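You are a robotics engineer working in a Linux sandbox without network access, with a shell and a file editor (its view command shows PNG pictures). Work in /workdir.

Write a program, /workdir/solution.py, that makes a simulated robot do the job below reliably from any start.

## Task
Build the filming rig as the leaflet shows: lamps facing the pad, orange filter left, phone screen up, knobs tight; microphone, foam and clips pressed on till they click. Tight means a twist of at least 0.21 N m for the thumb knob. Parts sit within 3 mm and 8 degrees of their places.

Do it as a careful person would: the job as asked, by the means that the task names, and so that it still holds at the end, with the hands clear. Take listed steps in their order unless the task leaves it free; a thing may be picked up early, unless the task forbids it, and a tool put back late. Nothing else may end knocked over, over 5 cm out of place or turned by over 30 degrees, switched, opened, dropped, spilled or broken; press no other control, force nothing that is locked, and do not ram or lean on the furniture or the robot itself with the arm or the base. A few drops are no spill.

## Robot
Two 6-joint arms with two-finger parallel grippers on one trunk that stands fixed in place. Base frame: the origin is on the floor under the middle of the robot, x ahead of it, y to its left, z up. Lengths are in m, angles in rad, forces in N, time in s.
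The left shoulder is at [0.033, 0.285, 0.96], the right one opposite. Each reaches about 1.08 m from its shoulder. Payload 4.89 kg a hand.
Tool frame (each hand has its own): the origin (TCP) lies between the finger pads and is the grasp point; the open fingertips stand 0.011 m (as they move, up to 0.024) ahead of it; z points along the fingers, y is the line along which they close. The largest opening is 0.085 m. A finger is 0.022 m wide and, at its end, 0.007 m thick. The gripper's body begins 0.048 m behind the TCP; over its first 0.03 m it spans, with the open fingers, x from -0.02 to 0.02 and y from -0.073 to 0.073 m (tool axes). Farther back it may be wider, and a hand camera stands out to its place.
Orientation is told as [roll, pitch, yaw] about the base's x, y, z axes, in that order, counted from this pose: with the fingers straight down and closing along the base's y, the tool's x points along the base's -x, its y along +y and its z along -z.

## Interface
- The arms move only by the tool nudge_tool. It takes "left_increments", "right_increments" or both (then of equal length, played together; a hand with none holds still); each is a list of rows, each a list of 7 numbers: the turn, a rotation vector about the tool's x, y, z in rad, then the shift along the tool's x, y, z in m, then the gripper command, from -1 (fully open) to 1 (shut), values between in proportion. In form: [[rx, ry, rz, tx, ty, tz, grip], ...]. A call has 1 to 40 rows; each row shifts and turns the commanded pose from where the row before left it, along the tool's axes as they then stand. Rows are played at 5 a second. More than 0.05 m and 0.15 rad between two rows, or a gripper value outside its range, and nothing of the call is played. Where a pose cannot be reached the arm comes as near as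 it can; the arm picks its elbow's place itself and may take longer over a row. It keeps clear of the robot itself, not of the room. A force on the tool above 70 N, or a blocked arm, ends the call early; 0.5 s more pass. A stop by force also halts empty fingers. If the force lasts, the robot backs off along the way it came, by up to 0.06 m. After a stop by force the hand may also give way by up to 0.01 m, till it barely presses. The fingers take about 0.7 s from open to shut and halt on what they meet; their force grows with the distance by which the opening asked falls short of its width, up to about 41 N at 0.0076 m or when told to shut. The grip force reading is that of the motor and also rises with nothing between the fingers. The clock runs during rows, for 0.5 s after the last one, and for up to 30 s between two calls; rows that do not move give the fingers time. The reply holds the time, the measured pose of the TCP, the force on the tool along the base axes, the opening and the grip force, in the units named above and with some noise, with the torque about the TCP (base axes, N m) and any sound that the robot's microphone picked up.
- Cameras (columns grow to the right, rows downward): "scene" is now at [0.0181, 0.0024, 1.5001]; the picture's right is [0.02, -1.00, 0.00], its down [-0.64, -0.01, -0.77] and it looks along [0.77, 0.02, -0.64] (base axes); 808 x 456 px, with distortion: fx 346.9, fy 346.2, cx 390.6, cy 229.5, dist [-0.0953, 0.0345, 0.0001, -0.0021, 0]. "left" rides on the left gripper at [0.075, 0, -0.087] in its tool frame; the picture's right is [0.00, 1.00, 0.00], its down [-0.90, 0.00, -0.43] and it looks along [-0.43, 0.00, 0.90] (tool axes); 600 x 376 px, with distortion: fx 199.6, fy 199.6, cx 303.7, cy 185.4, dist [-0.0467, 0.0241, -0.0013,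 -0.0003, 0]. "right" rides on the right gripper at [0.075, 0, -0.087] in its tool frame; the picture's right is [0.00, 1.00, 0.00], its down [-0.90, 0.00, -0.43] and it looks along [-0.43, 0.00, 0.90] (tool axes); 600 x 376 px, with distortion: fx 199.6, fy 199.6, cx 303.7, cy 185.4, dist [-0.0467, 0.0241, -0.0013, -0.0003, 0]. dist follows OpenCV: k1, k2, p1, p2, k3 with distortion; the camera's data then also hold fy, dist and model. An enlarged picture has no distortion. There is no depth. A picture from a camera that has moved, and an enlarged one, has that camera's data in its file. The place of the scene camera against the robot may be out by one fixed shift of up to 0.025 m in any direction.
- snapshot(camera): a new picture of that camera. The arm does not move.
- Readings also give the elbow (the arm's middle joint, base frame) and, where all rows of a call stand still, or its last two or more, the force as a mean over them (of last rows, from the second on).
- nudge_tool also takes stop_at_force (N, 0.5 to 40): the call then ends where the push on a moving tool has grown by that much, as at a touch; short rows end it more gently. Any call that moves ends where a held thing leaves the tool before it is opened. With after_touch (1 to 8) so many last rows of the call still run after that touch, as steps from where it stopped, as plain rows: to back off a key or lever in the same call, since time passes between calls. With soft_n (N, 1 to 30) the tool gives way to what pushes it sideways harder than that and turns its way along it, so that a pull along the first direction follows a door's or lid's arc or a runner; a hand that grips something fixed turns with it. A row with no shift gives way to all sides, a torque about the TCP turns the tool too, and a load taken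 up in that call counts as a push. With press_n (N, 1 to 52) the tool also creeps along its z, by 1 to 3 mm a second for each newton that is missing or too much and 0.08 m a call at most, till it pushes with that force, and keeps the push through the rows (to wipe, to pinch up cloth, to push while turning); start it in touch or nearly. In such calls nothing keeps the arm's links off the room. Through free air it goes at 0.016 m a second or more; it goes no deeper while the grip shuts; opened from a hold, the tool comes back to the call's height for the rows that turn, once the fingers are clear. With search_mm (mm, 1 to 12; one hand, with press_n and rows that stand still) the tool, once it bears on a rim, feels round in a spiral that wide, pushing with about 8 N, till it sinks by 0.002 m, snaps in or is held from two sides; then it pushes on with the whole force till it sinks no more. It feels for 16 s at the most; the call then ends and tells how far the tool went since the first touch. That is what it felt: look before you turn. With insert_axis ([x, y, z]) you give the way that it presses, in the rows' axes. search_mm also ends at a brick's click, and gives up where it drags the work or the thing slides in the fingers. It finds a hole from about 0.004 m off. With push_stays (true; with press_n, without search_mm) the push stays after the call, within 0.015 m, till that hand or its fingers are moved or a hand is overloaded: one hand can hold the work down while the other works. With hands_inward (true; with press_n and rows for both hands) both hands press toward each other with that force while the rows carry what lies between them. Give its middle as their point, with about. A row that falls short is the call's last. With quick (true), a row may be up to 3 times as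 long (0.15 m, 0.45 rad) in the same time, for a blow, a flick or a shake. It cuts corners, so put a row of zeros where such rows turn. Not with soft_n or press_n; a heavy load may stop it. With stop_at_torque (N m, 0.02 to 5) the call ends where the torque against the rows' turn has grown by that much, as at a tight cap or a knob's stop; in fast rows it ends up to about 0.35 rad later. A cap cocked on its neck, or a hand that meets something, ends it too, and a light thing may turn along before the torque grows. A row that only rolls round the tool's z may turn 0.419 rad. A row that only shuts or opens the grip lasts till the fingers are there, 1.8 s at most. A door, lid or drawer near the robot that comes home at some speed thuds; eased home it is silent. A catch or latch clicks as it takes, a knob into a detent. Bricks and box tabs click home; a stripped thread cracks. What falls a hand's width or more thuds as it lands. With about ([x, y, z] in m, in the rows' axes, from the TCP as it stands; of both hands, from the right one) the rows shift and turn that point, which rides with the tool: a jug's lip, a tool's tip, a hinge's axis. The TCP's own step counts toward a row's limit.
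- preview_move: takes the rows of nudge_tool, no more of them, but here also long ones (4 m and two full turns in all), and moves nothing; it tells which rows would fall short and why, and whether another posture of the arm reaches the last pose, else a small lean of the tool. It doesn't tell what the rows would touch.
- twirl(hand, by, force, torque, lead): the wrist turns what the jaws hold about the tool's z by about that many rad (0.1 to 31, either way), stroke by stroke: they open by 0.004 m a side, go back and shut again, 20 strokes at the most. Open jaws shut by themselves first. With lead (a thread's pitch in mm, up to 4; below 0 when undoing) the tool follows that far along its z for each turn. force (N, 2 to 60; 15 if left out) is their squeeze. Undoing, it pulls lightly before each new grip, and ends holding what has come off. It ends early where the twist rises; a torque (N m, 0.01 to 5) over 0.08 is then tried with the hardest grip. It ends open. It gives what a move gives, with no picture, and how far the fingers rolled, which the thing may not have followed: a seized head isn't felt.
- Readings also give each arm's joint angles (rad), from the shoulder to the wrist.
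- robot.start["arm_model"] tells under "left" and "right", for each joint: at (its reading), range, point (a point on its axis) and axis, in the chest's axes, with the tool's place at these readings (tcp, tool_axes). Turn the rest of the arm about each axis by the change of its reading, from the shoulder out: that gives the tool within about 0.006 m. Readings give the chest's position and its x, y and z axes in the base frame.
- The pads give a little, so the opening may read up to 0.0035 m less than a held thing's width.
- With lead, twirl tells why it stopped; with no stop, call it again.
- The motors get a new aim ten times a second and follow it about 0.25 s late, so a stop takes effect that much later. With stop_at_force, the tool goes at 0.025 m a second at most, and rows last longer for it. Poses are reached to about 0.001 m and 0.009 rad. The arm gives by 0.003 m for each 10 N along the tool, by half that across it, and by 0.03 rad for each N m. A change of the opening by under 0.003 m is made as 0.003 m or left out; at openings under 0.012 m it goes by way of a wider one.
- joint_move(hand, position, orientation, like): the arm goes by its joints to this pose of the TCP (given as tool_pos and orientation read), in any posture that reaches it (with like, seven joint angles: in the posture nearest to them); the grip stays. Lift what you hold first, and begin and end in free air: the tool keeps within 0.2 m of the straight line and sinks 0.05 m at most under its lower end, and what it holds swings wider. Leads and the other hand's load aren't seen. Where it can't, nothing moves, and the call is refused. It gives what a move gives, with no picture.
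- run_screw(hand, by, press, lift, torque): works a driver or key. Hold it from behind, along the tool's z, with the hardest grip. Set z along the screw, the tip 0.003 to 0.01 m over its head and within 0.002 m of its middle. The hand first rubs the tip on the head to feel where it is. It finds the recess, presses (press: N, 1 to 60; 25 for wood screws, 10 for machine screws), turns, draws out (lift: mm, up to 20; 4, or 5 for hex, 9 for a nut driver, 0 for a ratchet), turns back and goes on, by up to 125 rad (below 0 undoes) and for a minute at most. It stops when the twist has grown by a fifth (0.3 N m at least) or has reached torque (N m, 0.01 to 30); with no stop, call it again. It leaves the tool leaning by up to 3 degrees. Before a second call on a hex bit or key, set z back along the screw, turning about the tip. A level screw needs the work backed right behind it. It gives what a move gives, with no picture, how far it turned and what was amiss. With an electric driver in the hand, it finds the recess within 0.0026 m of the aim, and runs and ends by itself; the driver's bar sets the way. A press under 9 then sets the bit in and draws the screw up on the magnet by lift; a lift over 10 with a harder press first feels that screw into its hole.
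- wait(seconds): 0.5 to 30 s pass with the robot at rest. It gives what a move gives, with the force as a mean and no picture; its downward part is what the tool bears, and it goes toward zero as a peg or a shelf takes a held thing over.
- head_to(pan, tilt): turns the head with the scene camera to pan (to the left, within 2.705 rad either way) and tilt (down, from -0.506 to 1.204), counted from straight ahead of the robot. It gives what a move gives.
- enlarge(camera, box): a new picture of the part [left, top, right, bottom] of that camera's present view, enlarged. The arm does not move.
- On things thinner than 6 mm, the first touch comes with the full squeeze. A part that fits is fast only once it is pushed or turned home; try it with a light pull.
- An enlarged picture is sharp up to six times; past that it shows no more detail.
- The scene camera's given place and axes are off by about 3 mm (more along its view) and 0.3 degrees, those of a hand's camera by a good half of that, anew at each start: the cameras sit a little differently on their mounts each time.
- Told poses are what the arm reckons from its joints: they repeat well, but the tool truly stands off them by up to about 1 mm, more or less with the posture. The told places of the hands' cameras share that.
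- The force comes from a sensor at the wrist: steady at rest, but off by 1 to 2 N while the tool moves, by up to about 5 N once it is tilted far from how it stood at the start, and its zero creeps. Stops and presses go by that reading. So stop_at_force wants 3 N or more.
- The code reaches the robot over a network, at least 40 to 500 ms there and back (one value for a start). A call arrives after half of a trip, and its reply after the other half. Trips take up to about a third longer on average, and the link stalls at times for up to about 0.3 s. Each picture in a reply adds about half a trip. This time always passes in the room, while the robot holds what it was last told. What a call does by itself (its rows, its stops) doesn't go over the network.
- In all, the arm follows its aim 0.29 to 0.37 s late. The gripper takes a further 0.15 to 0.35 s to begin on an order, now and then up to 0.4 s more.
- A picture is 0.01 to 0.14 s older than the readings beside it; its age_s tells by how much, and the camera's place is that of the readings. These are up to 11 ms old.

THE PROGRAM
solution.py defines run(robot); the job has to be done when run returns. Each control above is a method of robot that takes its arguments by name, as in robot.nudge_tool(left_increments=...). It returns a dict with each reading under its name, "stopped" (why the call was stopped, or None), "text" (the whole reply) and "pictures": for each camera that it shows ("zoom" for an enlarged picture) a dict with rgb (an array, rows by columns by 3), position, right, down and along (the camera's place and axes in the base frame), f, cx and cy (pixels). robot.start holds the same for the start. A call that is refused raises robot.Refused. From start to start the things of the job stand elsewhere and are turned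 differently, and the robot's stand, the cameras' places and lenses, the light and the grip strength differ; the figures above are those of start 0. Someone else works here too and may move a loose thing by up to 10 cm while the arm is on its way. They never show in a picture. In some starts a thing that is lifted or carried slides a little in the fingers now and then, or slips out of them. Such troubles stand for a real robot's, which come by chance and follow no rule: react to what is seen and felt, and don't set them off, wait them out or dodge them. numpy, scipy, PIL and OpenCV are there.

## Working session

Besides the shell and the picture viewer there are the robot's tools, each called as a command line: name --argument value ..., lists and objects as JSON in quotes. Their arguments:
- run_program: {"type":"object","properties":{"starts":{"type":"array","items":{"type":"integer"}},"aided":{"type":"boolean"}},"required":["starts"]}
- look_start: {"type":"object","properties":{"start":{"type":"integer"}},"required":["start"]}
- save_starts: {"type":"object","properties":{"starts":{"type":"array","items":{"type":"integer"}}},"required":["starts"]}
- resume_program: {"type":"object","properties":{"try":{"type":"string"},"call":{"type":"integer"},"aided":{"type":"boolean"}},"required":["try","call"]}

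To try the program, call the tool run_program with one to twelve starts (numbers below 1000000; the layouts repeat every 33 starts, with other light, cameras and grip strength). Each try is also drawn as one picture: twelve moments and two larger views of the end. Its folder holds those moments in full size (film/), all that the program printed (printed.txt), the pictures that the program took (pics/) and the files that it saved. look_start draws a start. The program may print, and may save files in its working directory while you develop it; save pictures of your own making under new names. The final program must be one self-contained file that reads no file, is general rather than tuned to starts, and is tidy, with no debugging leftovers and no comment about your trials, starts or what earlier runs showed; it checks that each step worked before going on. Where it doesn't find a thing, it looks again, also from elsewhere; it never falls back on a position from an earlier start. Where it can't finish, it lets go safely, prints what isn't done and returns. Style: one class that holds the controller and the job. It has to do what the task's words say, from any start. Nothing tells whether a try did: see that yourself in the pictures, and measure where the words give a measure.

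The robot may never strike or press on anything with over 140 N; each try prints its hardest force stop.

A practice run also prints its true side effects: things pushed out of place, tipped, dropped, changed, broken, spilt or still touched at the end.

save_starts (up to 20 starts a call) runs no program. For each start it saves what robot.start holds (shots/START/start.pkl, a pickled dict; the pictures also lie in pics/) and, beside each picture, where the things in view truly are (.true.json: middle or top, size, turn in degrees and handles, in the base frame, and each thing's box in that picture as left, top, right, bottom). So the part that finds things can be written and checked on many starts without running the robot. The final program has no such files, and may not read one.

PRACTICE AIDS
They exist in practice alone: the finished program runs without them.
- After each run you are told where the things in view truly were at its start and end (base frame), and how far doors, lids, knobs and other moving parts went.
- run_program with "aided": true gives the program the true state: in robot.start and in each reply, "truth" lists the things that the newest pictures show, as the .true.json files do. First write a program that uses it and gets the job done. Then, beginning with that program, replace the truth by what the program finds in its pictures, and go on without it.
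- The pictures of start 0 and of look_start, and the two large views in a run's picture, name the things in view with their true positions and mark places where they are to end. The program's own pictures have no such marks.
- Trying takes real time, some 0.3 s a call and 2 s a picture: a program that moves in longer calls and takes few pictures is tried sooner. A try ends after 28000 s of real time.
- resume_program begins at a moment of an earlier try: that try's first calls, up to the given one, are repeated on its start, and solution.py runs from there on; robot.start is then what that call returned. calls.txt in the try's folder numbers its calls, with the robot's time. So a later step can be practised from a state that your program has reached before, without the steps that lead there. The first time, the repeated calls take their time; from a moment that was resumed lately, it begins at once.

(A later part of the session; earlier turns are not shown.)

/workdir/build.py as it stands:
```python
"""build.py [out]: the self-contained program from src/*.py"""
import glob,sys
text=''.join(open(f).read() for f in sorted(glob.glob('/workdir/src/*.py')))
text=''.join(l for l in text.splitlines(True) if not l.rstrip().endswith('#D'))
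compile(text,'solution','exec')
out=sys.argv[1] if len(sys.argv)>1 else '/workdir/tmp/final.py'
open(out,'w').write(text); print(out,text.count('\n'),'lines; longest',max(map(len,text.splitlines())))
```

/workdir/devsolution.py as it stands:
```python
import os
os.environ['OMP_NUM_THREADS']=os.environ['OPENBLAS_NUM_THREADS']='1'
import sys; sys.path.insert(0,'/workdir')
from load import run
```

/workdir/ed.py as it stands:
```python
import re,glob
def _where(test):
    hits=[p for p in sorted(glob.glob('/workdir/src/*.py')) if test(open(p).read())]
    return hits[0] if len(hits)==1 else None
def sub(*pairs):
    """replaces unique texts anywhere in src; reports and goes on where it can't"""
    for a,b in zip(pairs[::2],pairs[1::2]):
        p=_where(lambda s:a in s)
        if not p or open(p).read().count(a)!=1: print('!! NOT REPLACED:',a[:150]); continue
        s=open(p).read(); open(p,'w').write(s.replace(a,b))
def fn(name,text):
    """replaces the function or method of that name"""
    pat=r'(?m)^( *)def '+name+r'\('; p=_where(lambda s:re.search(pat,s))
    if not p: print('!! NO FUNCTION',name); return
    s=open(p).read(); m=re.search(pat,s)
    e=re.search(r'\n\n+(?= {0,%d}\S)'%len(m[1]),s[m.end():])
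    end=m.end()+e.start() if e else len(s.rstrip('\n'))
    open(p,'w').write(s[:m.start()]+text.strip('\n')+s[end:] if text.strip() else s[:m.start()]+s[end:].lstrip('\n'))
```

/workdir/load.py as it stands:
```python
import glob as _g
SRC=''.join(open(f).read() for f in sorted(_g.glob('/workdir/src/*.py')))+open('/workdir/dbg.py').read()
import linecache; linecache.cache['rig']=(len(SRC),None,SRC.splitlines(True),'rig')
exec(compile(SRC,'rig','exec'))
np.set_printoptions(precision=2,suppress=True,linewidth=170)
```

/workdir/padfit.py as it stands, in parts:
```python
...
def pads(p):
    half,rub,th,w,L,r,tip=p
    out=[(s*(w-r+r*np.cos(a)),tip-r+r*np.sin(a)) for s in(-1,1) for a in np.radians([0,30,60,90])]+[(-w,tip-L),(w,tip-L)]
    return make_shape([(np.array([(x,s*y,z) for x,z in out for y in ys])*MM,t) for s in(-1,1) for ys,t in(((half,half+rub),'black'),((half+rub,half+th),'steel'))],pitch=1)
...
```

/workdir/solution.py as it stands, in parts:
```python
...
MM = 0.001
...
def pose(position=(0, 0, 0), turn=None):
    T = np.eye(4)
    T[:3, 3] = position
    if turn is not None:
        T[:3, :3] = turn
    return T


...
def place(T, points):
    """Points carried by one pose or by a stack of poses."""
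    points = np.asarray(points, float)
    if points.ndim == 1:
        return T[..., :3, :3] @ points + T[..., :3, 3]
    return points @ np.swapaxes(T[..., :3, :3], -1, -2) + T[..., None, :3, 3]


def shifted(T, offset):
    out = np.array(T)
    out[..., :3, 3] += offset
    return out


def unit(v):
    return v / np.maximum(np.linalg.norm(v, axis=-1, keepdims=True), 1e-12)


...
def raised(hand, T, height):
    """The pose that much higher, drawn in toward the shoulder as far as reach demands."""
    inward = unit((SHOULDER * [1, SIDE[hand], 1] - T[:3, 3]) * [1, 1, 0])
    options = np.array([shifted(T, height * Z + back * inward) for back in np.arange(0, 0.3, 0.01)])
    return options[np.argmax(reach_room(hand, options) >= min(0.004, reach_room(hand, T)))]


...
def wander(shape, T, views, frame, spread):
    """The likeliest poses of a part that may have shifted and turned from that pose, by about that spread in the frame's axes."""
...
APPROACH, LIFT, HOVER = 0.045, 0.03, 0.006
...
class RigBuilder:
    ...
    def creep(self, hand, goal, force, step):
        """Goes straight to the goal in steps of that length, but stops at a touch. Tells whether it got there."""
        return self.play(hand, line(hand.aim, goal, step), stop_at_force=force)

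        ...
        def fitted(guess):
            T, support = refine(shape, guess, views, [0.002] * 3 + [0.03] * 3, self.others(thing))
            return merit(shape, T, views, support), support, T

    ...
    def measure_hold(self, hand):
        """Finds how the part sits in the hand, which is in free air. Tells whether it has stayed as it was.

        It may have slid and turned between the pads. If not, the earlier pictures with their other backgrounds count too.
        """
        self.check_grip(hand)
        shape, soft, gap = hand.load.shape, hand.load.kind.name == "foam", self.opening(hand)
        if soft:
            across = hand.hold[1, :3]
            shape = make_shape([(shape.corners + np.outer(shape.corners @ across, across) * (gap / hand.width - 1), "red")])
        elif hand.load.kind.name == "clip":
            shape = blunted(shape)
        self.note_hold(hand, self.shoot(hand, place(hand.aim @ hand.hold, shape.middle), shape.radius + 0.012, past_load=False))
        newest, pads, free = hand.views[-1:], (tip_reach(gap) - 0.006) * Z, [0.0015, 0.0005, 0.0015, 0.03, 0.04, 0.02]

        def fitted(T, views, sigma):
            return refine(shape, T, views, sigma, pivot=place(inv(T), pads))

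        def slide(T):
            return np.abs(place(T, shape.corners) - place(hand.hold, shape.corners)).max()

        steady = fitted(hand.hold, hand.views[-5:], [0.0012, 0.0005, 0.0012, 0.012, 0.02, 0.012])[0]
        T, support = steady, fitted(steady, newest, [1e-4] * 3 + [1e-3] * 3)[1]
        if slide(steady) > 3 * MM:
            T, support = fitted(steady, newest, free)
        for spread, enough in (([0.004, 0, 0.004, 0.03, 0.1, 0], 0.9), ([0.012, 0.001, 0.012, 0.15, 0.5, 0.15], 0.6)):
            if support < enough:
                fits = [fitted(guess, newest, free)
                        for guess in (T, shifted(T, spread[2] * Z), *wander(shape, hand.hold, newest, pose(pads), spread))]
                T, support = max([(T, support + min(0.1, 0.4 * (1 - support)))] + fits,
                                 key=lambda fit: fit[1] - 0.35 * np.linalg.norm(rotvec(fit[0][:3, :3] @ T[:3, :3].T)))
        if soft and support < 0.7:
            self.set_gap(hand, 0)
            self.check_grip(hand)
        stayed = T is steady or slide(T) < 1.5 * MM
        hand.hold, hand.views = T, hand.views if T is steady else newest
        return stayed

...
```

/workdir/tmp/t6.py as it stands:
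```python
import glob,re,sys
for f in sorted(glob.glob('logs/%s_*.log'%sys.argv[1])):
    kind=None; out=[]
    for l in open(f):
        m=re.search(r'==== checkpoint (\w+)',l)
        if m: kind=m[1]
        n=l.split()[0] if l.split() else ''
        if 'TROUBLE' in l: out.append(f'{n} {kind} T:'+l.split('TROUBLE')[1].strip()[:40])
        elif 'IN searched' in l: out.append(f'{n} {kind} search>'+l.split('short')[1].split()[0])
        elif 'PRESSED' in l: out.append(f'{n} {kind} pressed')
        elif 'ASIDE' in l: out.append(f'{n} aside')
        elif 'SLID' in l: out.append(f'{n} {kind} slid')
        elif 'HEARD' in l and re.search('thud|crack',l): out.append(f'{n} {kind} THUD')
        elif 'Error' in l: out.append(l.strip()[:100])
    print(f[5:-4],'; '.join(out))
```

```bash
cd /workdir && export OMP_NUM_THREADS=1 PYTHONPATH=.:$PYTHONPATH && cat > tmp/e.py <<'EOF'
from ed import *
sub('''        It may have slid and turned between the pads. If not, the earlier pictures with their other backgrounds count too.
''','''        It may have slid and turned between the pads. If not, the earlier pictures with their other backgrounds count too.
        Where it has sunk far, the hand rises by as much, to get it clear again.
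''',
'''        steady = fitted(hand.hold, hand.views[-5:],''',
'''        def lowest(T):
            return place(hand.aim @ T, shape.corners)[:, 2].min()

        down = unit(-hand.aim[2, :3] * [1, 0, 1])
        sunken = [shifted(hand.hold, depth * down) for depth in np.arange(0.01, min(0.033, shape.radius / 2), 0.005)]
        steady = fitted(hand.hold, hand.views[-5:],''',
'''                fits = [fitted(guess, newest, free)
                        for guess in (T, shifted(T, spread[2] * Z), *wander(shape, hand.hold, newest, pose(pads), spread))]
''','''                guesses = T, shifted(T, spread[2] * Z), *wander(shape, hand.hold, newest, pose(pads), spread), *sunken
                fits = [fitted(guess, newest, free) for guess in guesses]
''',
'''        stayed = T is steady or slide(T) < 1.5 * MM
        hand.hold, hand.views = T, hand.views if T is steady else newest
''','''        stayed, sunk = T is steady or slide(T) < 1.5 * MM, lowest(hand.hold) - lowest(T)
        hand.hold, hand.views = T, hand.views if T is steady else newest
        if sunk > 8 * MM:
            log("SUNK %.1f" % (1000 * sunk))  #D
            self.creep(hand, raised(hand.name, hand.aim, min(sunk, LIFT)), 15, 0.004)
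''')
EOF
python tmp/e.py && python build.py && cp devsolution.py solution.py && grep -h "hold \[" logs/041*.log logs/039*.log logs/038*.log | grep SLID | wc -l;  grep -H "hold \[" logs/041*.log logs/039*.log logs/038*.log | grep SLID | sed 's/\[[0-9. ]*\] d/d/' | cut -c1-130
```

```text
/workdir/tmp/final.py 2227 lines; longest 130
65
logs/041_start202.log: 116   286 hold d [0.8 0.3 4.1] r [-0.2  0.5  0.1] open 19.9 1 SLID
logs/041_start202.log: 144   344 hold d [-0.4  0.   0.8] r [-0.1  0.   0.1] open 29.3 5 SLID
logs/041_start202.log: 199   466 hold d [-11.3   0.1  10.8] r [ -0.  -15.8   0. ] open 32.4 1 SLID
logs/041_start202.log: 382   852 hold d [-1.4 -0.3  4.8] r [ 0.6  1.7 -0. ] open 19.9 1 SLID
logs/041_start202.log: 388   862 hold d [ 1.4  0.  -0.3] r [-0.1  0.8  0. ] open 19.9 4 SLID
logs/041_start202.log: 394   868 hold d [ 0.  -0.1  2.7] r [0.1 1.6 0.1] open 19.9 4 SLID
logs/041_start202.log: 400   875 hold d [-0.2  0.2 -6. ] r [-0.4 -3.7  0. ] open 19.9 4 SLID
logs/041_start202.log: 716  1722 hold d [ 2.7 -0.1  6.4] r [-0.  -0.3  0.1] open 55.9 2 SLID
logs/041_start202.log: 749  1793 hold d [-0.6  0.   3. ] r [-0.1 -0.5 -0. ] open 70.8 4 SLID
logs/041_start202.log: 787  1869 hold d [-0.5 -0.   4.6] r [ 0.  -1.8  0. ] open 70.8 4 SLID
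logs/041_start204.log:  86   252 hold d [-0.8  0.1  2.8] r [-0.3  0.9  0. ] open 17.5 4 SLID
logs/041_start204.log: 140   379 hold d [ 0.3 -0.   1.5] r [-0.1  4.8  0. ] open 25.5 1 SLID
logs/041_start204.log: 183   482 hold d [0.  0.1 0.7] r [-0.  -0.9  0. ] open 39.9 4 SLID
logs/041_start204.log: 346   853 hold d [0.3 0.1 2.4] r [-0.1  0.   0. ] open 34.7 5 SLID
logs/041_start204.log: 352   863 hold d [0.5 0.1 3.9] r [ 0.1 -0.2  0.1] open 34.7 4 SLID
logs/041_start204.log: 797  2122 hold d [ 0.5 -0.1  4.4] r [ 0.3 -0.8 -0.3] open 70.7 4 SLID
logs/041_start205.log: 400   886 hold d [-0.5  0.4  0.7] r [-3.3 -0.5  0.4] open 10.2 1 SLID
logs/041_start207.log: 116   330 hold d [-0.3 -0.   0.7] r [ 0.1 -0.  -0.1] open 25.6 4 SLID
logs/041_start207.log: 118   332 hold d [ 0.8  0.  -1.1] r [-0.5 -2.7  0. ] open 29.5 2 SLID
logs/041_start207.log: 124   343 hold d [ 0.1  0.1 -0.2] r [-0.1  0.3  0. ] open 29.5 4 SLID
logs/041_start207.log: 126   345 hold d [-0.9  0.   1. ] r [0.2 2.2 0. ] open 29.5 2 SLID
logs/041_start207.log: 134   358 hold d [-0.2  0.   0.5] r [ 0.1 -0.4 -0. ] open 29.5 5 SLID
logs/041_start208.log:  82   202 hold d [ 0.9  0.2 -1.8] r [-0.6 -0.5 -0. ] open 18.1 1 SLID
logs/041_start208.log: 298   655 hold d [ 1.2 -0.1  1.4] r [ 0.1  5.1 -0. ] open 34.9 1 SLID
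logs/041_start208.log: 306   667 hold d [-1.  -0.  -0.7] r [ 0.3 -5.1  0.1] open 34.9 5 SLID
logs/041_start209.log: 186   416 hold d [4.5 0.1 3.8] r [-0.4  3.6 -0. ] open 39.9 4 SLID
logs/041_start209.log: 212   481 hold d [-2.3  0.   8.8] r [ 0.3 -1.8  0. ] open 39.9 4 SLID
logs/041_start209.log: 359   795 hold d [0.2 0.2 4.3] r [-0.3 -0.4 -0.1] open 34.7 4 SLID
logs/041_start209.log: 452   986 hold d [0.5 0.  3.4] r [0.2 0.3 0. ] open 10.6 2 SLID
logs/041_start210.log: 299   773 hold d [ 1.2 -0.2  1.8] r [0.4 5.1 0. ] open 34.9 1 SLID
logs/041_start210.log: 305   786 hold d [-1.8 -0.1  0.7] r [ 0.3 -5.  -0. ] open 34.9 4 SLID
logs/041_start213.log: 150   358 hold d [0.4 0.  1.8] r [ 0.1 -3.4 -0.1] open 40.1 4 SLID
logs/039_start158.log: 128   332 hold d [8.3 0.  0.2] r [-0.   4.  -0.1] open 24.8 1 SLID
logs/039_start158.log: 135   344 hold d [ 6.2  0.2 14.4] r [-0.7 -4.5  0. ] open 24.8 4 SLID
logs/039_start180.log: 128   333 hold d [-0.7  0.   3. ] r [-0.2  1.1 -0. ] open 17.5 4 SLID
logs/039_start180.log: 198   478 hold d [0.2 0.  2.4] r [-0.1 -3.2  0.1] open 39.9 4 SLID
logs/039_start180.log: 326   757 hold d [-0.   0.   3.1] r [-0.   0.1 -0. ] open 35.0 4 SLID
logs/039_start180.log: 517  1207 hold d [0.3 0.  4.7] r [-0.3 -0.7  0.4] open 10.3 2 SLID
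logs/039_start180.log: 844  2056 hold d [-0.8  0.1  3.7] r [-0.1  0.6  0.1] open 55.9 2 SLID
logs/039_start184.log:  85   230 hold d [ 0.8 -0.4 -0.6] r [ 0.3 -0.4  0.1] open 17.6 4 SLID
logs/039_start184.log: 250   581 hold d [-2.  -0.2  2.7] r [ 0.3 -1.5  0.1] open 26.8 1 SLID
logs/039_start184.log: 256   596 hold d [-1.2  0.1  0.1] r [-0.1 -5.4 -0. ] open 26.8 4 SLID
logs/039_start184.log: 262   606 hold d [ 1.3 -0.   0.8] r [ 0.1  0.3 -0. ] open 26.8 4 SLID
logs/039_start184.log: 355   793 hold d [12.4  0.5 -9.2] r [-0.3 15.9  0.3] open 7.6 4 SLID
logs/039_start184.log: 431   997 hold d [-0.1  0.   1.9] r [ 0.1 -0.4 -0.1] open 20.0 4 SLID
logs/039_start185.log: 110   274 hold d [-0.1  0.1  2. ] r [0.6 0.2 0. ] open 26.0 1 SLID
logs/039_start185.log: 332   746 hold d [0.  0.1 7.9] r [-0.1 -0.5  0. ] open 19.9 1 SLID
logs/039_start187.log: 189   507 hold d [0.4 0.  1.3] r [-0.  -2.9  0.1] open 40.1 4 SLID
logs/039_start187.log: 229   604 hold d [-0.1 -0.   3.3] r [ 0.1 -0.1 -0.1] open 10.8 4 SLID
logs/039_start187.log: 550  1493 hold d [-0.2  0.  12.5] r [-0.1 -0.4  0.1] open 30.7 1 SLID
logs/039_start187.log: 665  1852 hold d [-2.3  0.2  6. ] r [-0.2  0.3  0. ] open 55.9 2 SLID
logs/039_start187.log: 731  2016 hold d [-0.9 -0.   0.3] r [-0.2 -5.7  0.2] open 70.8 4 SLID
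logs/039_start188.log:  80   242 hold d [-2.1  0.1  1.6] r [-0.4  1.4  0. ] open 17.5 1 SLID
logs/039_start188.log: 187   509 hold d [ 0.6 -0.1  2.6] r [0.4 6.6 0.6] open 32.3 5 SLID
logs/039_start189.log:  86   217 hold d [ 0.4 -0.2  0.1] r [0.1 0.6 0.1] open 18.0 5 SLID
logs/039_start189.log:  94   228 hold d [ 0.3 -0.2 -0. ] r [0.1 0.4 0.1] open 18.0 5 SLID
logs/039_start189.log: 102   238 hold d [ 0.1 -0.1  0.3] r [0.1 0.5 0.1] open 18.0 5 SLID
logs/038_start175.log: 127   294 hold d [ 0.5  0.1 -1.2] r [ 0.9 -0.8 -0. ] open 29.6 4 SLID
logs/038_start175.log: 379   847 hold d [ 0.4 -0.1  4.3] r [ 0.1  0.1 -0. ] open 34.8 4 SLID
logs/038_start180.log:  98   251 hold d [ 2.8 -0.6  1.3] r [ 2.1 14.5 -1.3] open 58.5 4 SLID
logs/038_start180.log: 311   731 hold d [0.3 0.2 3.5] r [-0.1 -0.1  0. ] open 35.0 4 SLID
logs/038_start180.log: 373   870 hold d [1.  0.1 1.2] r [0.2 1.  0. ] open 20.1 4 SLID
logs/038_start180.log: 755  1884 hold d [-0.4  0.   4.2] r [ 0.  -2.9 -0.1] open 70.7 4 SLID
logs/038_start181.log: 185   471 hold d [ 0.5  0.3 17.6] r [-0.2  0.1 -0.5] open 40.0 4 SLID
logs/038_start182.log:  79   218 hold d [-1.   0.   0.6] r [0.4 1.1 0. ] open 17.6 1 SLID
```

run_program --starts '[202,184,214,215,216,217,218,219]'

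```text
start 202: the program ran to its end; ended at 1868 s after 784 calls; force stops 0; side effects: none; picture: runs/042_start202/film.png
truly, at the start (base frame, m): rig base middle [0.805, 0.112, 0.76], turned -89.0 degrees; linen stage pad middle [0.882, 0.421, 0.754], turned -86.0 degrees; shoe lamp middle [0.597, 0.323, 0.76], turned 113.0 degrees; lamp battery middle [0.78, 0.277, 0.767], turned -74.0 degrees; orange lamp filter middle [0.76, 0.4, 0.774], turned -88.0 degrees; rig upright middle [0.917, 0.32, 0.834], turned -88.0 degrees; shoe lamp middle [0.694, -0.075, 0.772], turned 31.0 degrees; lamp battery middle [0.745, -0.104, 0.767], turned -33.0 degrees; blue lamp filter middle [0.745, -0.18, 0.774], turned -90.0 degrees; rig upright middle [0.9, -0.095, 0.834], turned -90.0 degrees; phone bridge middle [0.768, 0.476, 0.76], turned -166.0 degrees; phone middle [0.73, -0.285, 0.76], turned 0.0 degrees; microphone middle [0.89, -0.285, 0.792], turned -90.0 degrees; foam windshield middle [0.947, -0.055, 0.761], turned 155.0 degrees; thumb knob middle [0.766, 0.35, 0.757], turned 152.0 degrees; phone clip middle [0.858, 0.303, 0.757], turned 147.0 degrees
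truly, at the end (base frame, m): rig base middle [0.805, 0.112, 0.76], turned -89.0 degrees; linen stage pad middle [0.795, 0.112, 0.756], turned -89.0 degrees; shoe lamp middle [0.754, 0.196, 0.774], turned -89.0 degrees; lamp battery middle [0.753, 0.202, 0.794], turned -90.0 degrees; orange lamp filter middle [0.754, 0.184, 0.788], turned 91.0 degrees; rig upright middle [0.833, 0.222, 0.836], turned -90.0 degrees; shoe lamp middle [0.757, 0.026, 0.774], turned 91.0 degrees; lamp battery middle [0.757, 0.02, 0.794], turned 90.0 degrees; blue lamp filter middle [0.756, 0.038, 0.788], turned -89.0 degrees; rig upright middle [0.837, 0.003, 0.836], turned 0.0 degrees; phone bridge middle [0.835, 0.112, 0.906], turned 91.0 degrees; phone middle [0.835, 0.112, 0.912], turned -89.0 degrees; microphone middle [0.87, 0.058, 0.794], turned -55.0 degrees; foam windshield middle [0.87, 0.058, 0.837], turned 154.0 degrees; thumb knob middle [0.833, 0.222, 0.917], turned 103.0 degrees; phone clip middle [0.834, 0.152, 0.913], turned -89.0 degrees
The rig is built.

start 184: the program ran to its end; ended at 1796 s after 765 calls; force stops 0; side effects: none; picture: runs/042_start184/film.png
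truly, at the start (base frame, m): rig base middle [0.81, 0.16, 0.76], turned -90.0 degrees; linen stage pad middle [0.917, 0.565, 0.754], turned 10.0 degrees; shoe lamp middle [0.67, 0.37, 0.772], turned -96.0 degrees; lamp battery middle [0.627, 0.412, 0.767], turned -79.0 degrees; orange lamp filter middle [0.745, 0.45, 0.774], turned -90.0 degrees; rig upright middle [0.9, 0.365, 0.834], turned -90.0 degrees; shoe lamp middle [0.681, 0.052, 0.76], turned -9.0 degrees; lamp battery middle [0.903, -0.313, 0.745], turned 40.0 degrees; blue lamp filter middle [0.745, -0.13, 0.774], turned -90.0 degrees; rig upright middle [0.9, -0.045, 0.834], turned -90.0 degrees; phone bridge middle [0.71, 0.564, 0.754], turned -24.0 degrees; phone middle [0.73, -0.235, 0.76], turned 0.0 degrees; microphone middle [0.89, -0.235, 0.792], turned -90.0 degrees; foam windshield middle [0.728, -0.159, 0.765], turned 0.0 degrees; thumb knob middle [0.75, 0.37, 0.757], turned -90.0 degrees; phone clip middle [0.84, 0.347, 0.753], turned -164.0 degrees
truly, at the end (base frame, m): rig base middle [0.81, 0.16, 0.76], turned -90.0 degrees; linen stage pad middle [0.801, 0.16, 0.756], turned 90.0 degrees; shoe lamp middle [0.76, 0.075, 0.774], turned 90.0 degrees; lamp battery middle [0.761, 0.251, 0.794], turned -90.0 degrees; orange lamp filter middle [0.76, 0.233, 0.788], turned 90.0 degrees; rig upright middle [0.84, 0.27, 0.836], turned -90.0 degrees; shoe lamp middle [0.76, 0.245, 0.774], turned -90.0 degrees; lamp battery middle [0.76, 0.07, 0.794], turned -90.0 degrees; blue lamp filter middle [0.761, 0.087, 0.788], turned -90.0 degrees; rig upright middle [0.84, 0.05, 0.836], turned -90.0 degrees; phone bridge middle [0.834, 0.315, 0.778], turned -178.0 degrees; phone middle [0.73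, -0.235, 0.76], turned 0.0 degrees; microphone middle [0.874, 0.105, 0.794], turned -163.0 degrees; foam windshield middle [0.874, 0.105, 0.837], turned 132.0 degrees; thumb knob middle [0.75, 0.37, 0.757], turned -90.0 degrees; phone clip middle [0.841, 0.347, 0.753], turned -165.0 degrees
Not done, as the fingers met something on their way: bridge, left knob, right knob, phone, left clip, right clip.

start 214: the program ran to its end; ended at 2179 s after 870 calls; force stops 0; side effects: none; picture: runs/042_start214/film.png
truly, at the start (base frame, m): rig base middle [0.765, 0.008, 0.76], turned -85.0 degrees; linen stage pad middle [0.872, 0.321, 0.754], turned -91.0 degrees; shoe lamp middle [0.624, 0.204, 0.773], turned 61.0 degrees; lamp battery middle [0.865, 0.244, 0.767], turned 145.0 degrees; orange lamp filter middle [0.748, 0.31, 0.774], turned -93.0 degrees; rig upright middle [0.899, 0.218, 0.834], turned -93.0 degrees; shoe lamp middle [0.693, -0.194, 0.772], turned -169.0 degrees; lamp battery middle [0.853, -0.239, 0.767], turned 32.0 degrees; blue lamp filter middle [0.745, -0.28, 0.774], turned -90.0 degrees; rig upright middle [0.9, -0.195, 0.834], turned -90.0 degrees; phone bridge middle [0.721, 0.371, 0.754], turned 180.0 degrees; phone middle [0.73, -0.385, 0.76], turned 0.0 degrees; microphone middle [0.89, -0.385, 0.792], turned -90.0 degrees; foam windshield middle [0.727, -0.318, 0.765], turned -49.0 degrees; thumb knob middle [0.717, 0.238, 0.757], turned 0.0 degrees; phone clip middle [0.8, 0.216, 0.757], turned 6.0 degrees
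truly, at the end (base frame, m): rig base middle [0.765, 0.008, 0.76], turned -85.0 degrees; linen stage pad middle [0.755, 0.007, 0.756], turned 95.0 degrees; shoe lamp middle [0.708, 0.088, 0.774], turned -85.0 degrees; lamp battery middle [0.708, 0.094, 0.794], turned -85.0 degrees; orange lamp filter middle [0.709, 0.076, 0.788], turned 95.0 degrees; rig upright middle [0.785, 0.12, 0.836], turned 93.0 degrees; shoe lamp middle [0.723, -0.082, 0.774], turned 95.0 degrees; lamp battery middle [0.724, -0.088, 0.794], turned 95.0 degrees; blue lamp filter middle [0.723, -0.07, 0.788], turned -85.0 degrees; rig upright middle [0.805, -0.099, 0.836], turned -86.0 degrees; phone bridge middle [0.795, 0.01, 0.906], turned 95.0 degrees; phone middle [0.795, 0.011, 0.912], turned -85.0 degrees; microphone middle [0.834, -0.042, 0.794], turned -134.0 degrees; foam windshield middle [0.834, -0.042, 0.837], turned -122.0 degrees; thumb knob middle [0.785, 0.12, 0.917], turned 153.0 degrees; phone clip middle [0.791, 0.05, 0.913], turned -85.0 degrees
The rig is built.

start 215: the program ran to its end; ended at 2132 s after 832 calls; force stops 0; side effects: none; picture: runs/042_start215/film.png
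truly, at the start (base frame, m): rig base middle [0.81, 0.06, 0.76], turned -90.0 degrees; linen stage pad middle [0.891, 0.379, 0.754], turned -91.0 degrees; shoe lamp middle [0.668, 0.332, 0.772], turned 90.0 degrees; lamp battery middle [0.641, 0.223, 0.759], turned 6.0 degrees; orange lamp filter middle [0.767, 0.369, 0.774], turned -93.0 degrees; rig upright middle [0.917, 0.275, 0.834], turned -93.0 degrees; shoe lamp middle [0.665, -0.208, 0.772], turned -7.0 degrees; lamp battery middle [0.726, -0.424, 0.745], turned -29.0 degrees; blue lamp filter middle [0.745, -0.23, 0.774], turned -90.0 degrees; rig upright middle [0.9, -0.145, 0.834], turned -90.0 degrees; phone bridge middle [0.741, 0.503, 0.754], turned -141.0 degrees; phone middle [0.73, -0.335, 0.76], turned 0.0 degrees; microphone middle [0.89, -0.335, 0.792], turned -90.0 degrees; foam windshield middle [0.638, -0.268, 0.765], turned 109.0 degrees; thumb knob middle [0.741, 0.257, 0.757], turned -159.0 degrees; phone clip middle [0.926, 0.224, 0.748], turned 98.0 degrees
truly, at the end (base frame, m): rig base middle [0.81, 0.06, 0.76], turned -90.0 degrees; linen stage pad middle [0.8, 0.059, 0.756], turned -90.0 degrees; shoe lamp middle [0.76, 0.144, 0.774], turned -90.0 degrees; lamp battery middle [0.76, 0.15, 0.794], turned -90.0 degrees; orange lamp filter middle [0.761, 0.133, 0.788], turned 90.0 degrees; rig upright middle [0.84, 0.169, 0.836], turned 179.0 degrees; shoe lamp middle [0.76, -0.025, 0.774], turned 90.0 degrees; lamp battery middle [0.76, -0.031, 0.794], turned 89.0 degrees; blue lamp filter middle [0.761, -0.014, 0.788], turned -91.0 degrees; rig upright middle [0.84, -0.05, 0.836], turned -1.0 degrees; phone bridge middle [0.84, 0.06, 0.906], turned 90.0 degrees; phone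 middle [0.84, 0.061, 0.912], turned -90.0 degrees; microphone middle [0.874, 0.005, 0.794], turned -40.0 degrees; foam windshield middle [0.874, 0.005, 0.837], turned -7.0 degrees; thumb knob middle [0.84, 0.169, 0.917], turned 19.0 degrees; phone clip middle [0.84, 0.1, 0.913], turned -90.0 degrees
The rig is built.

start 216: the program ran to its end; ended at 2078 s after 860 calls; force stops 0; side effects: none; picture: runs/042_start216/film.png
truly, at the start (base frame, m): rig base middle [0.815, 0.182, 0.76], turned 171.0 degrees; linen stage pad middle [0.942, 0.441, 0.754], turned 95.0 degrees; shoe lamp middle [0.703, 0.34, 0.772], turned 104.0 degrees; lamp battery middle [0.928, 0.286, 0.753], turned 168.0 degrees; orange lamp filter middle [0.795, 0.45, 0.774], turned -90.0 degrees; rig upright middle [0.95, 0.365, 0.834], turned -90.0 degrees; shoe lamp middle [0.703, -0.064, 0.772], turned -163.0 degrees; lamp battery middle [0.915, -0.28, 0.767], turned -33.0 degrees; blue lamp filter middle [0.801, -0.142, 0.774], turned -86.0 degrees; rig upright middle [0.949, -0.045, 0.834], turned -86.0 degrees; phone bridge middle [0.9, 0.577, 0.761], turned -175.0 degrees; phone middle [0.794, -0.248, 0.76], turned 4.0 degrees; microphone middle [0.954, -0.235, 0.792], turned -86.0 degrees; foam windshield middle [0.723, -0.151, 0.765], turned 77.0 degrees; thumb knob middle [0.805, 0.344, 0.757], turned 169.0 degrees; phone clip middle [0.718, 0.489, 0.757], turned -89.0 degrees
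truly, at the end (base frame, m): rig base middle [0.815, 0.182, 0.76], turned 171.0 degrees; linen stage pad middle [0.817, 0.192, 0.756], turned 171.0 degrees; shoe lamp middle [0.739, 0.244, 0.774], turned -9.0 degrees; lamp battery middle [0.914, 0.218, 0.794], turned -9.0 degrees; orange lamp filter middle [0.895, 0.22, 0.788], turned 172.0 degrees; rig upright middle [0.92, 0.136, 0.836], turned -100.0 degrees; shoe lamp middle [0.907, 0.218, 0.774], turned 172.0 degrees; lamp battery middle [0.734, 0.244, 0.794], turned -9.0 degrees; blue lamp filter middle [0.752, 0.242, 0.788], turned 171.0 degrees; rig upright middle [0.702, 0.169, 0.836], turned -10.0 degrees; phone bridge middle [0.811, 0.153, 0.906], turned 171.0 degrees; phone middle [0.81, 0.153, 0.912], turned -9.0 degrees; microphone middle [0.751, 0.127, 0.794], turned -22.0 degrees; foam windshield middle [0.751, 0.127, 0.837], turned 165.0 degrees; thumb knob middle [0.702, 0.169, 0.917], turned 31.0 degrees; phone clip middle [0.85, 0.147, 0.913], turned 172.0 degrees
The rig is built.

start 217: the program ran to its end; ended at 1810 s after 733 calls; force stops 0; side effects: none; picture: runs/042_start217/film.png
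truly, at the start (base frame, m): rig base middle [0.81, 0.16, 0.76], turned -90.0 degrees; linen stage pad middle [0.917, 0.565, 0.754], turned 10.0 degrees; shoe lamp middle [0.67, 0.37, 0.772], turned -96.0 degrees; lamp battery middle [0.627, 0.412, 0.767], turned -79.0 degrees; orange lamp filter middle [0.745, 0.45, 0.774], turned -90.0 degrees; rig upright middle [0.9, 0.365, 0.834], turned -90.0 degrees; shoe lamp middle [0.681, 0.052, 0.76], turned -9.0 degrees; lamp battery middle [0.903, -0.313, 0.745], turned 40.0 degrees; blue lamp filter middle [0.745, -0.13, 0.774], turned -90.0 degrees; rig upright middle [0.9, -0.045, 0.834], turned -90.0 degrees; phone bridge middle [0.71, 0.564, 0.754], turned -24.0 degrees; phone middle [0.73, -0.235, 0.76], turned 0.0 degrees; microphone middle [0.89, -0.235, 0.792], turned -90.0 degrees; foam windshield middle [0.728, -0.159, 0.765], turned 0.0 degrees; thumb knob middle [0.75, 0.37, 0.757], turned -90.0 degrees; phone clip middle [0.84, 0.347, 0.753], turned -164.0 degrees
truly, at the end (base frame, m): rig base middle [0.81, 0.16, 0.76], turned -90.0 degrees; linen stage pad middle [0.801, 0.16, 0.756], turned 90.0 degrees; shoe lamp middle [0.76, 0.075, 0.774], turned 90.0 degrees; lamp battery middle [0.76, 0.25, 0.794], turned -90.0 degrees; orange lamp filter middle [0.761, 0.232, 0.788], turned 90.0 degrees; rig upright middle [0.84, 0.269, 0.836], turned 179.0 degrees; shoe lamp middle [0.761, 0.244, 0.774], turned -90.0 degrees; lamp battery middle [0.76, 0.069, 0.794], turned -90.0 degrees; blue lamp filter middle [0.76, 0.086, 0.788], turned -90.0 degrees; rig upright middle [0.84, 0.05, 0.836], turned -91.0 degrees; phone bridge middle [0.84, 0.159, 0.906], turned -90.0 degrees; phone middle [0.84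, 0.16, 0.912], turned 91.0 degrees; microphone middle [0.874, 0.105, 0.794], turned -136.0 degrees; foam windshield middle [0.874, 0.105, 0.837], turned -16.0 degrees; thumb knob middle [0.84, 0.269, 0.917], turned 71.0 degrees; phone clip middle [0.84, 0.199, 0.913], turned 91.0 degrees
The rig is built.

start 218: the program ran to its end; ended at 1914 s after 752 calls; force stops 0; side effects: none; picture: runs/042_start218/film.png
truly, at the start (base frame, m): rig base middle [0.81, 0.06, 0.76], turned -90.0 degrees; linen stage pad middle [0.88, 0.359, 0.754], turned -92.0 degrees; shoe lamp middle [0.638, 0.326, 0.772], turned -160.0 degrees; lamp battery middle [0.664, 0.476, 0.767], turned -24.0 degrees; orange lamp filter middle [0.757, 0.351, 0.774], turned -94.0 degrees; rig upright middle [0.905, 0.255, 0.834], turned -94.0 degrees; shoe lamp middle [0.687, -0.208, 0.772], turned -147.0 degrees; lamp battery middle [0.776, -0.195, 0.767], turned -23.0 degrees; blue lamp filter middle [0.745, -0.23, 0.774], turned -90.0 degrees; rig upright middle [0.9, -0.145, 0.834], turned -90.0 degrees; phone bridge middle [0.85, 0.459, 0.754], turned -14.0 degrees; phone middle [0.73, -0.335, 0.76], turned 0.0 degrees; microphone middle [0.89, -0.335, 0.792], turned -90.0 degrees; foam windshield middle [0.89, -0.416, 0.755], turned -9.0 degrees; thumb knob middle [0.732, 0.277, 0.757], turned 139.0 degrees; phone clip middle [0.649, 0.232, 0.753], turned -43.0 degrees
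truly, at the end (base frame, m): rig base middle [0.81, 0.06, 0.76], turned -90.0 degrees; linen stage pad middle [0.8, 0.059, 0.756], turned -90.0 degrees; shoe lamp middle [0.76, 0.144, 0.774], turned -90.0 degrees; lamp battery middle [0.761, 0.151, 0.794], turned 90.0 degrees; orange lamp filter middle [0.761, 0.133, 0.788], turned 90.0 degrees; rig upright middle [0.84, 0.17, 0.836], turned 179.0 degrees; shoe lamp middle [0.76, -0.025, 0.774], turned 90.0 degrees; lamp battery middle [0.761, -0.031, 0.794], turned 90.0 degrees; blue lamp filter middle [0.761, -0.013, 0.788], turned -90.0 degrees; rig upright middle [0.84, -0.051, 0.836], turned -1.0 degrees; phone bridge middle [0.84, 0.059, 0.906], turned 90.0 degrees; phone middle [0.84, 0.06, 0.912], turned 90.0 degrees; microphone middle [0.874, 0.005, 0.794], turned -20.0 degrees; foam windshield middle [0.874, 0.005, 0.837], turned -35.0 degrees; thumb knob middle [0.84, 0.17, 0.917], turned 93.0 degrees; phone clip middle [0.84, 0.099, 0.913], turned 90.0 degrees
The rig is built.

start 219: the program ran to its end; ended at 1932 s after 815 calls; force stops 0; side effects: none; picture: runs/042_start219/film.png
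truly, at the start (base frame, m): rig base middle [0.763, -0.043, 0.76], turned -14.0 degrees; linen stage pad middle [0.894, 0.243, 0.754], turned 84.0 degrees; shoe lamp middle [0.616, 0.13, 0.764], turned 83.0 degrees; lamp battery middle [0.838, 0.156, 0.767], turned -177.0 degrees; orange lamp filter middle [0.756, 0.248, 0.774], turned -92.0 degrees; rig upright middle [0.908, 0.158, 0.834], turned -92.0 degrees; shoe lamp middle [0.644, -0.236, 0.772], turned 13.0 degrees; lamp battery middle [0.761, -0.167, 0.745], turned -177.0 degrees; blue lamp filter middle [0.745, -0.33, 0.774], turned -90.0 degrees; rig upright middle [0.9, -0.245, 0.834], turned -90.0 degrees; phone bridge middle [0.795, 0.361, 0.764], turned -2.0 degrees; phone middle [0.73, -0.435, 0.76], turned 0.0 degrees; microphone middle [0.89, -0.435, 0.792], turned -90.0 degrees; foam windshield middle [0.83, -0.455, 0.765], turned 119.0 degrees; thumb knob middle [0.691, 0.162, 0.757], turned -80.0 degrees; phone clip middle [0.65, 0.296, 0.753], turned 109.0 degrees
truly, at the end (base frame, m): rig base middle [0.763, -0.043, 0.76], turned -14.0 degrees; linen stage pad middle [0.761, -0.053, 0.756], turned -14.0 degrees; shoe lamp middle [0.669, -0.071, 0.774], turned -14.0 degrees; lamp battery middle [0.663, -0.069, 0.794], turned 166.0 degrees; orange lamp filter middle [0.68, -0.074, 0.788], turned 166.0 degrees; rig upright middle [0.877, -0.041, 0.836], turned -105.0 degrees; shoe lamp middle [0.834, -0.112, 0.774], turned 166.0 degrees; lamp battery middle [0.84, -0.114, 0.794], turned 166.0 degrees; blue lamp filter middle [0.823, -0.109, 0.788], turned -14.0 degrees; rig upright middle [0.664, 0.013, 0.836], turned 165.0 degrees; phone bridge middle [0.771, -0.014, 0.906], turned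 -14.0 degrees; phone middle [0.771, -0.014, 0.912], turned -14.0 degrees; microphone middle [0.832, 0.005, 0.794], turned -104.0 degrees; foam windshield middle [0.832, 0.005, 0.837], turned 101.0 degrees; thumb knob middle [0.664, 0.013, 0.917], turned -143.0 degrees; phone clip middle [0.732, -0.004, 0.913], turned -14.0 degrees
The rig is built.
```

```bash
cd /workdir && export OMP_NUM_THREADS=1 PYTHONPATH=.:$PYTHONPATH && python tmp/t6.py 042 | cut -c1-200 && grep -n "SUNK" logs/042*.log
```

```text
042_start184 58 base slid; 191 lamp T:it has to be gripped anew; 271 battery T:the fingers did not close on it; 276 battery T:it is not where it was; 500 bridge THUD; 501 bridge T:it slipped out of th
042_start202 56 base slid; 408 bridge slid
042_start214 114 foam T:it slipped out of the fingers; 327 orange slid; 333 orange slid; 398 upright slid; 466 bridge T:it slipped out of the fingers
042_start215 76 microphone slid; 84 microphone slid; 170 lamp T:it is not where it was; 781 clip slid; 819 lamp pressed
042_start216 722 phone slid; 733 phone T:it slipped out of the fingers
042_start217 83 microphone slid
042_start218 115 foam slid; 127 foam search>-0.8; 214 battery slid
042_start219 106 foam T:it is not where it was
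logs/042_start214.log:638: 398   925 SUNK 12.7
```

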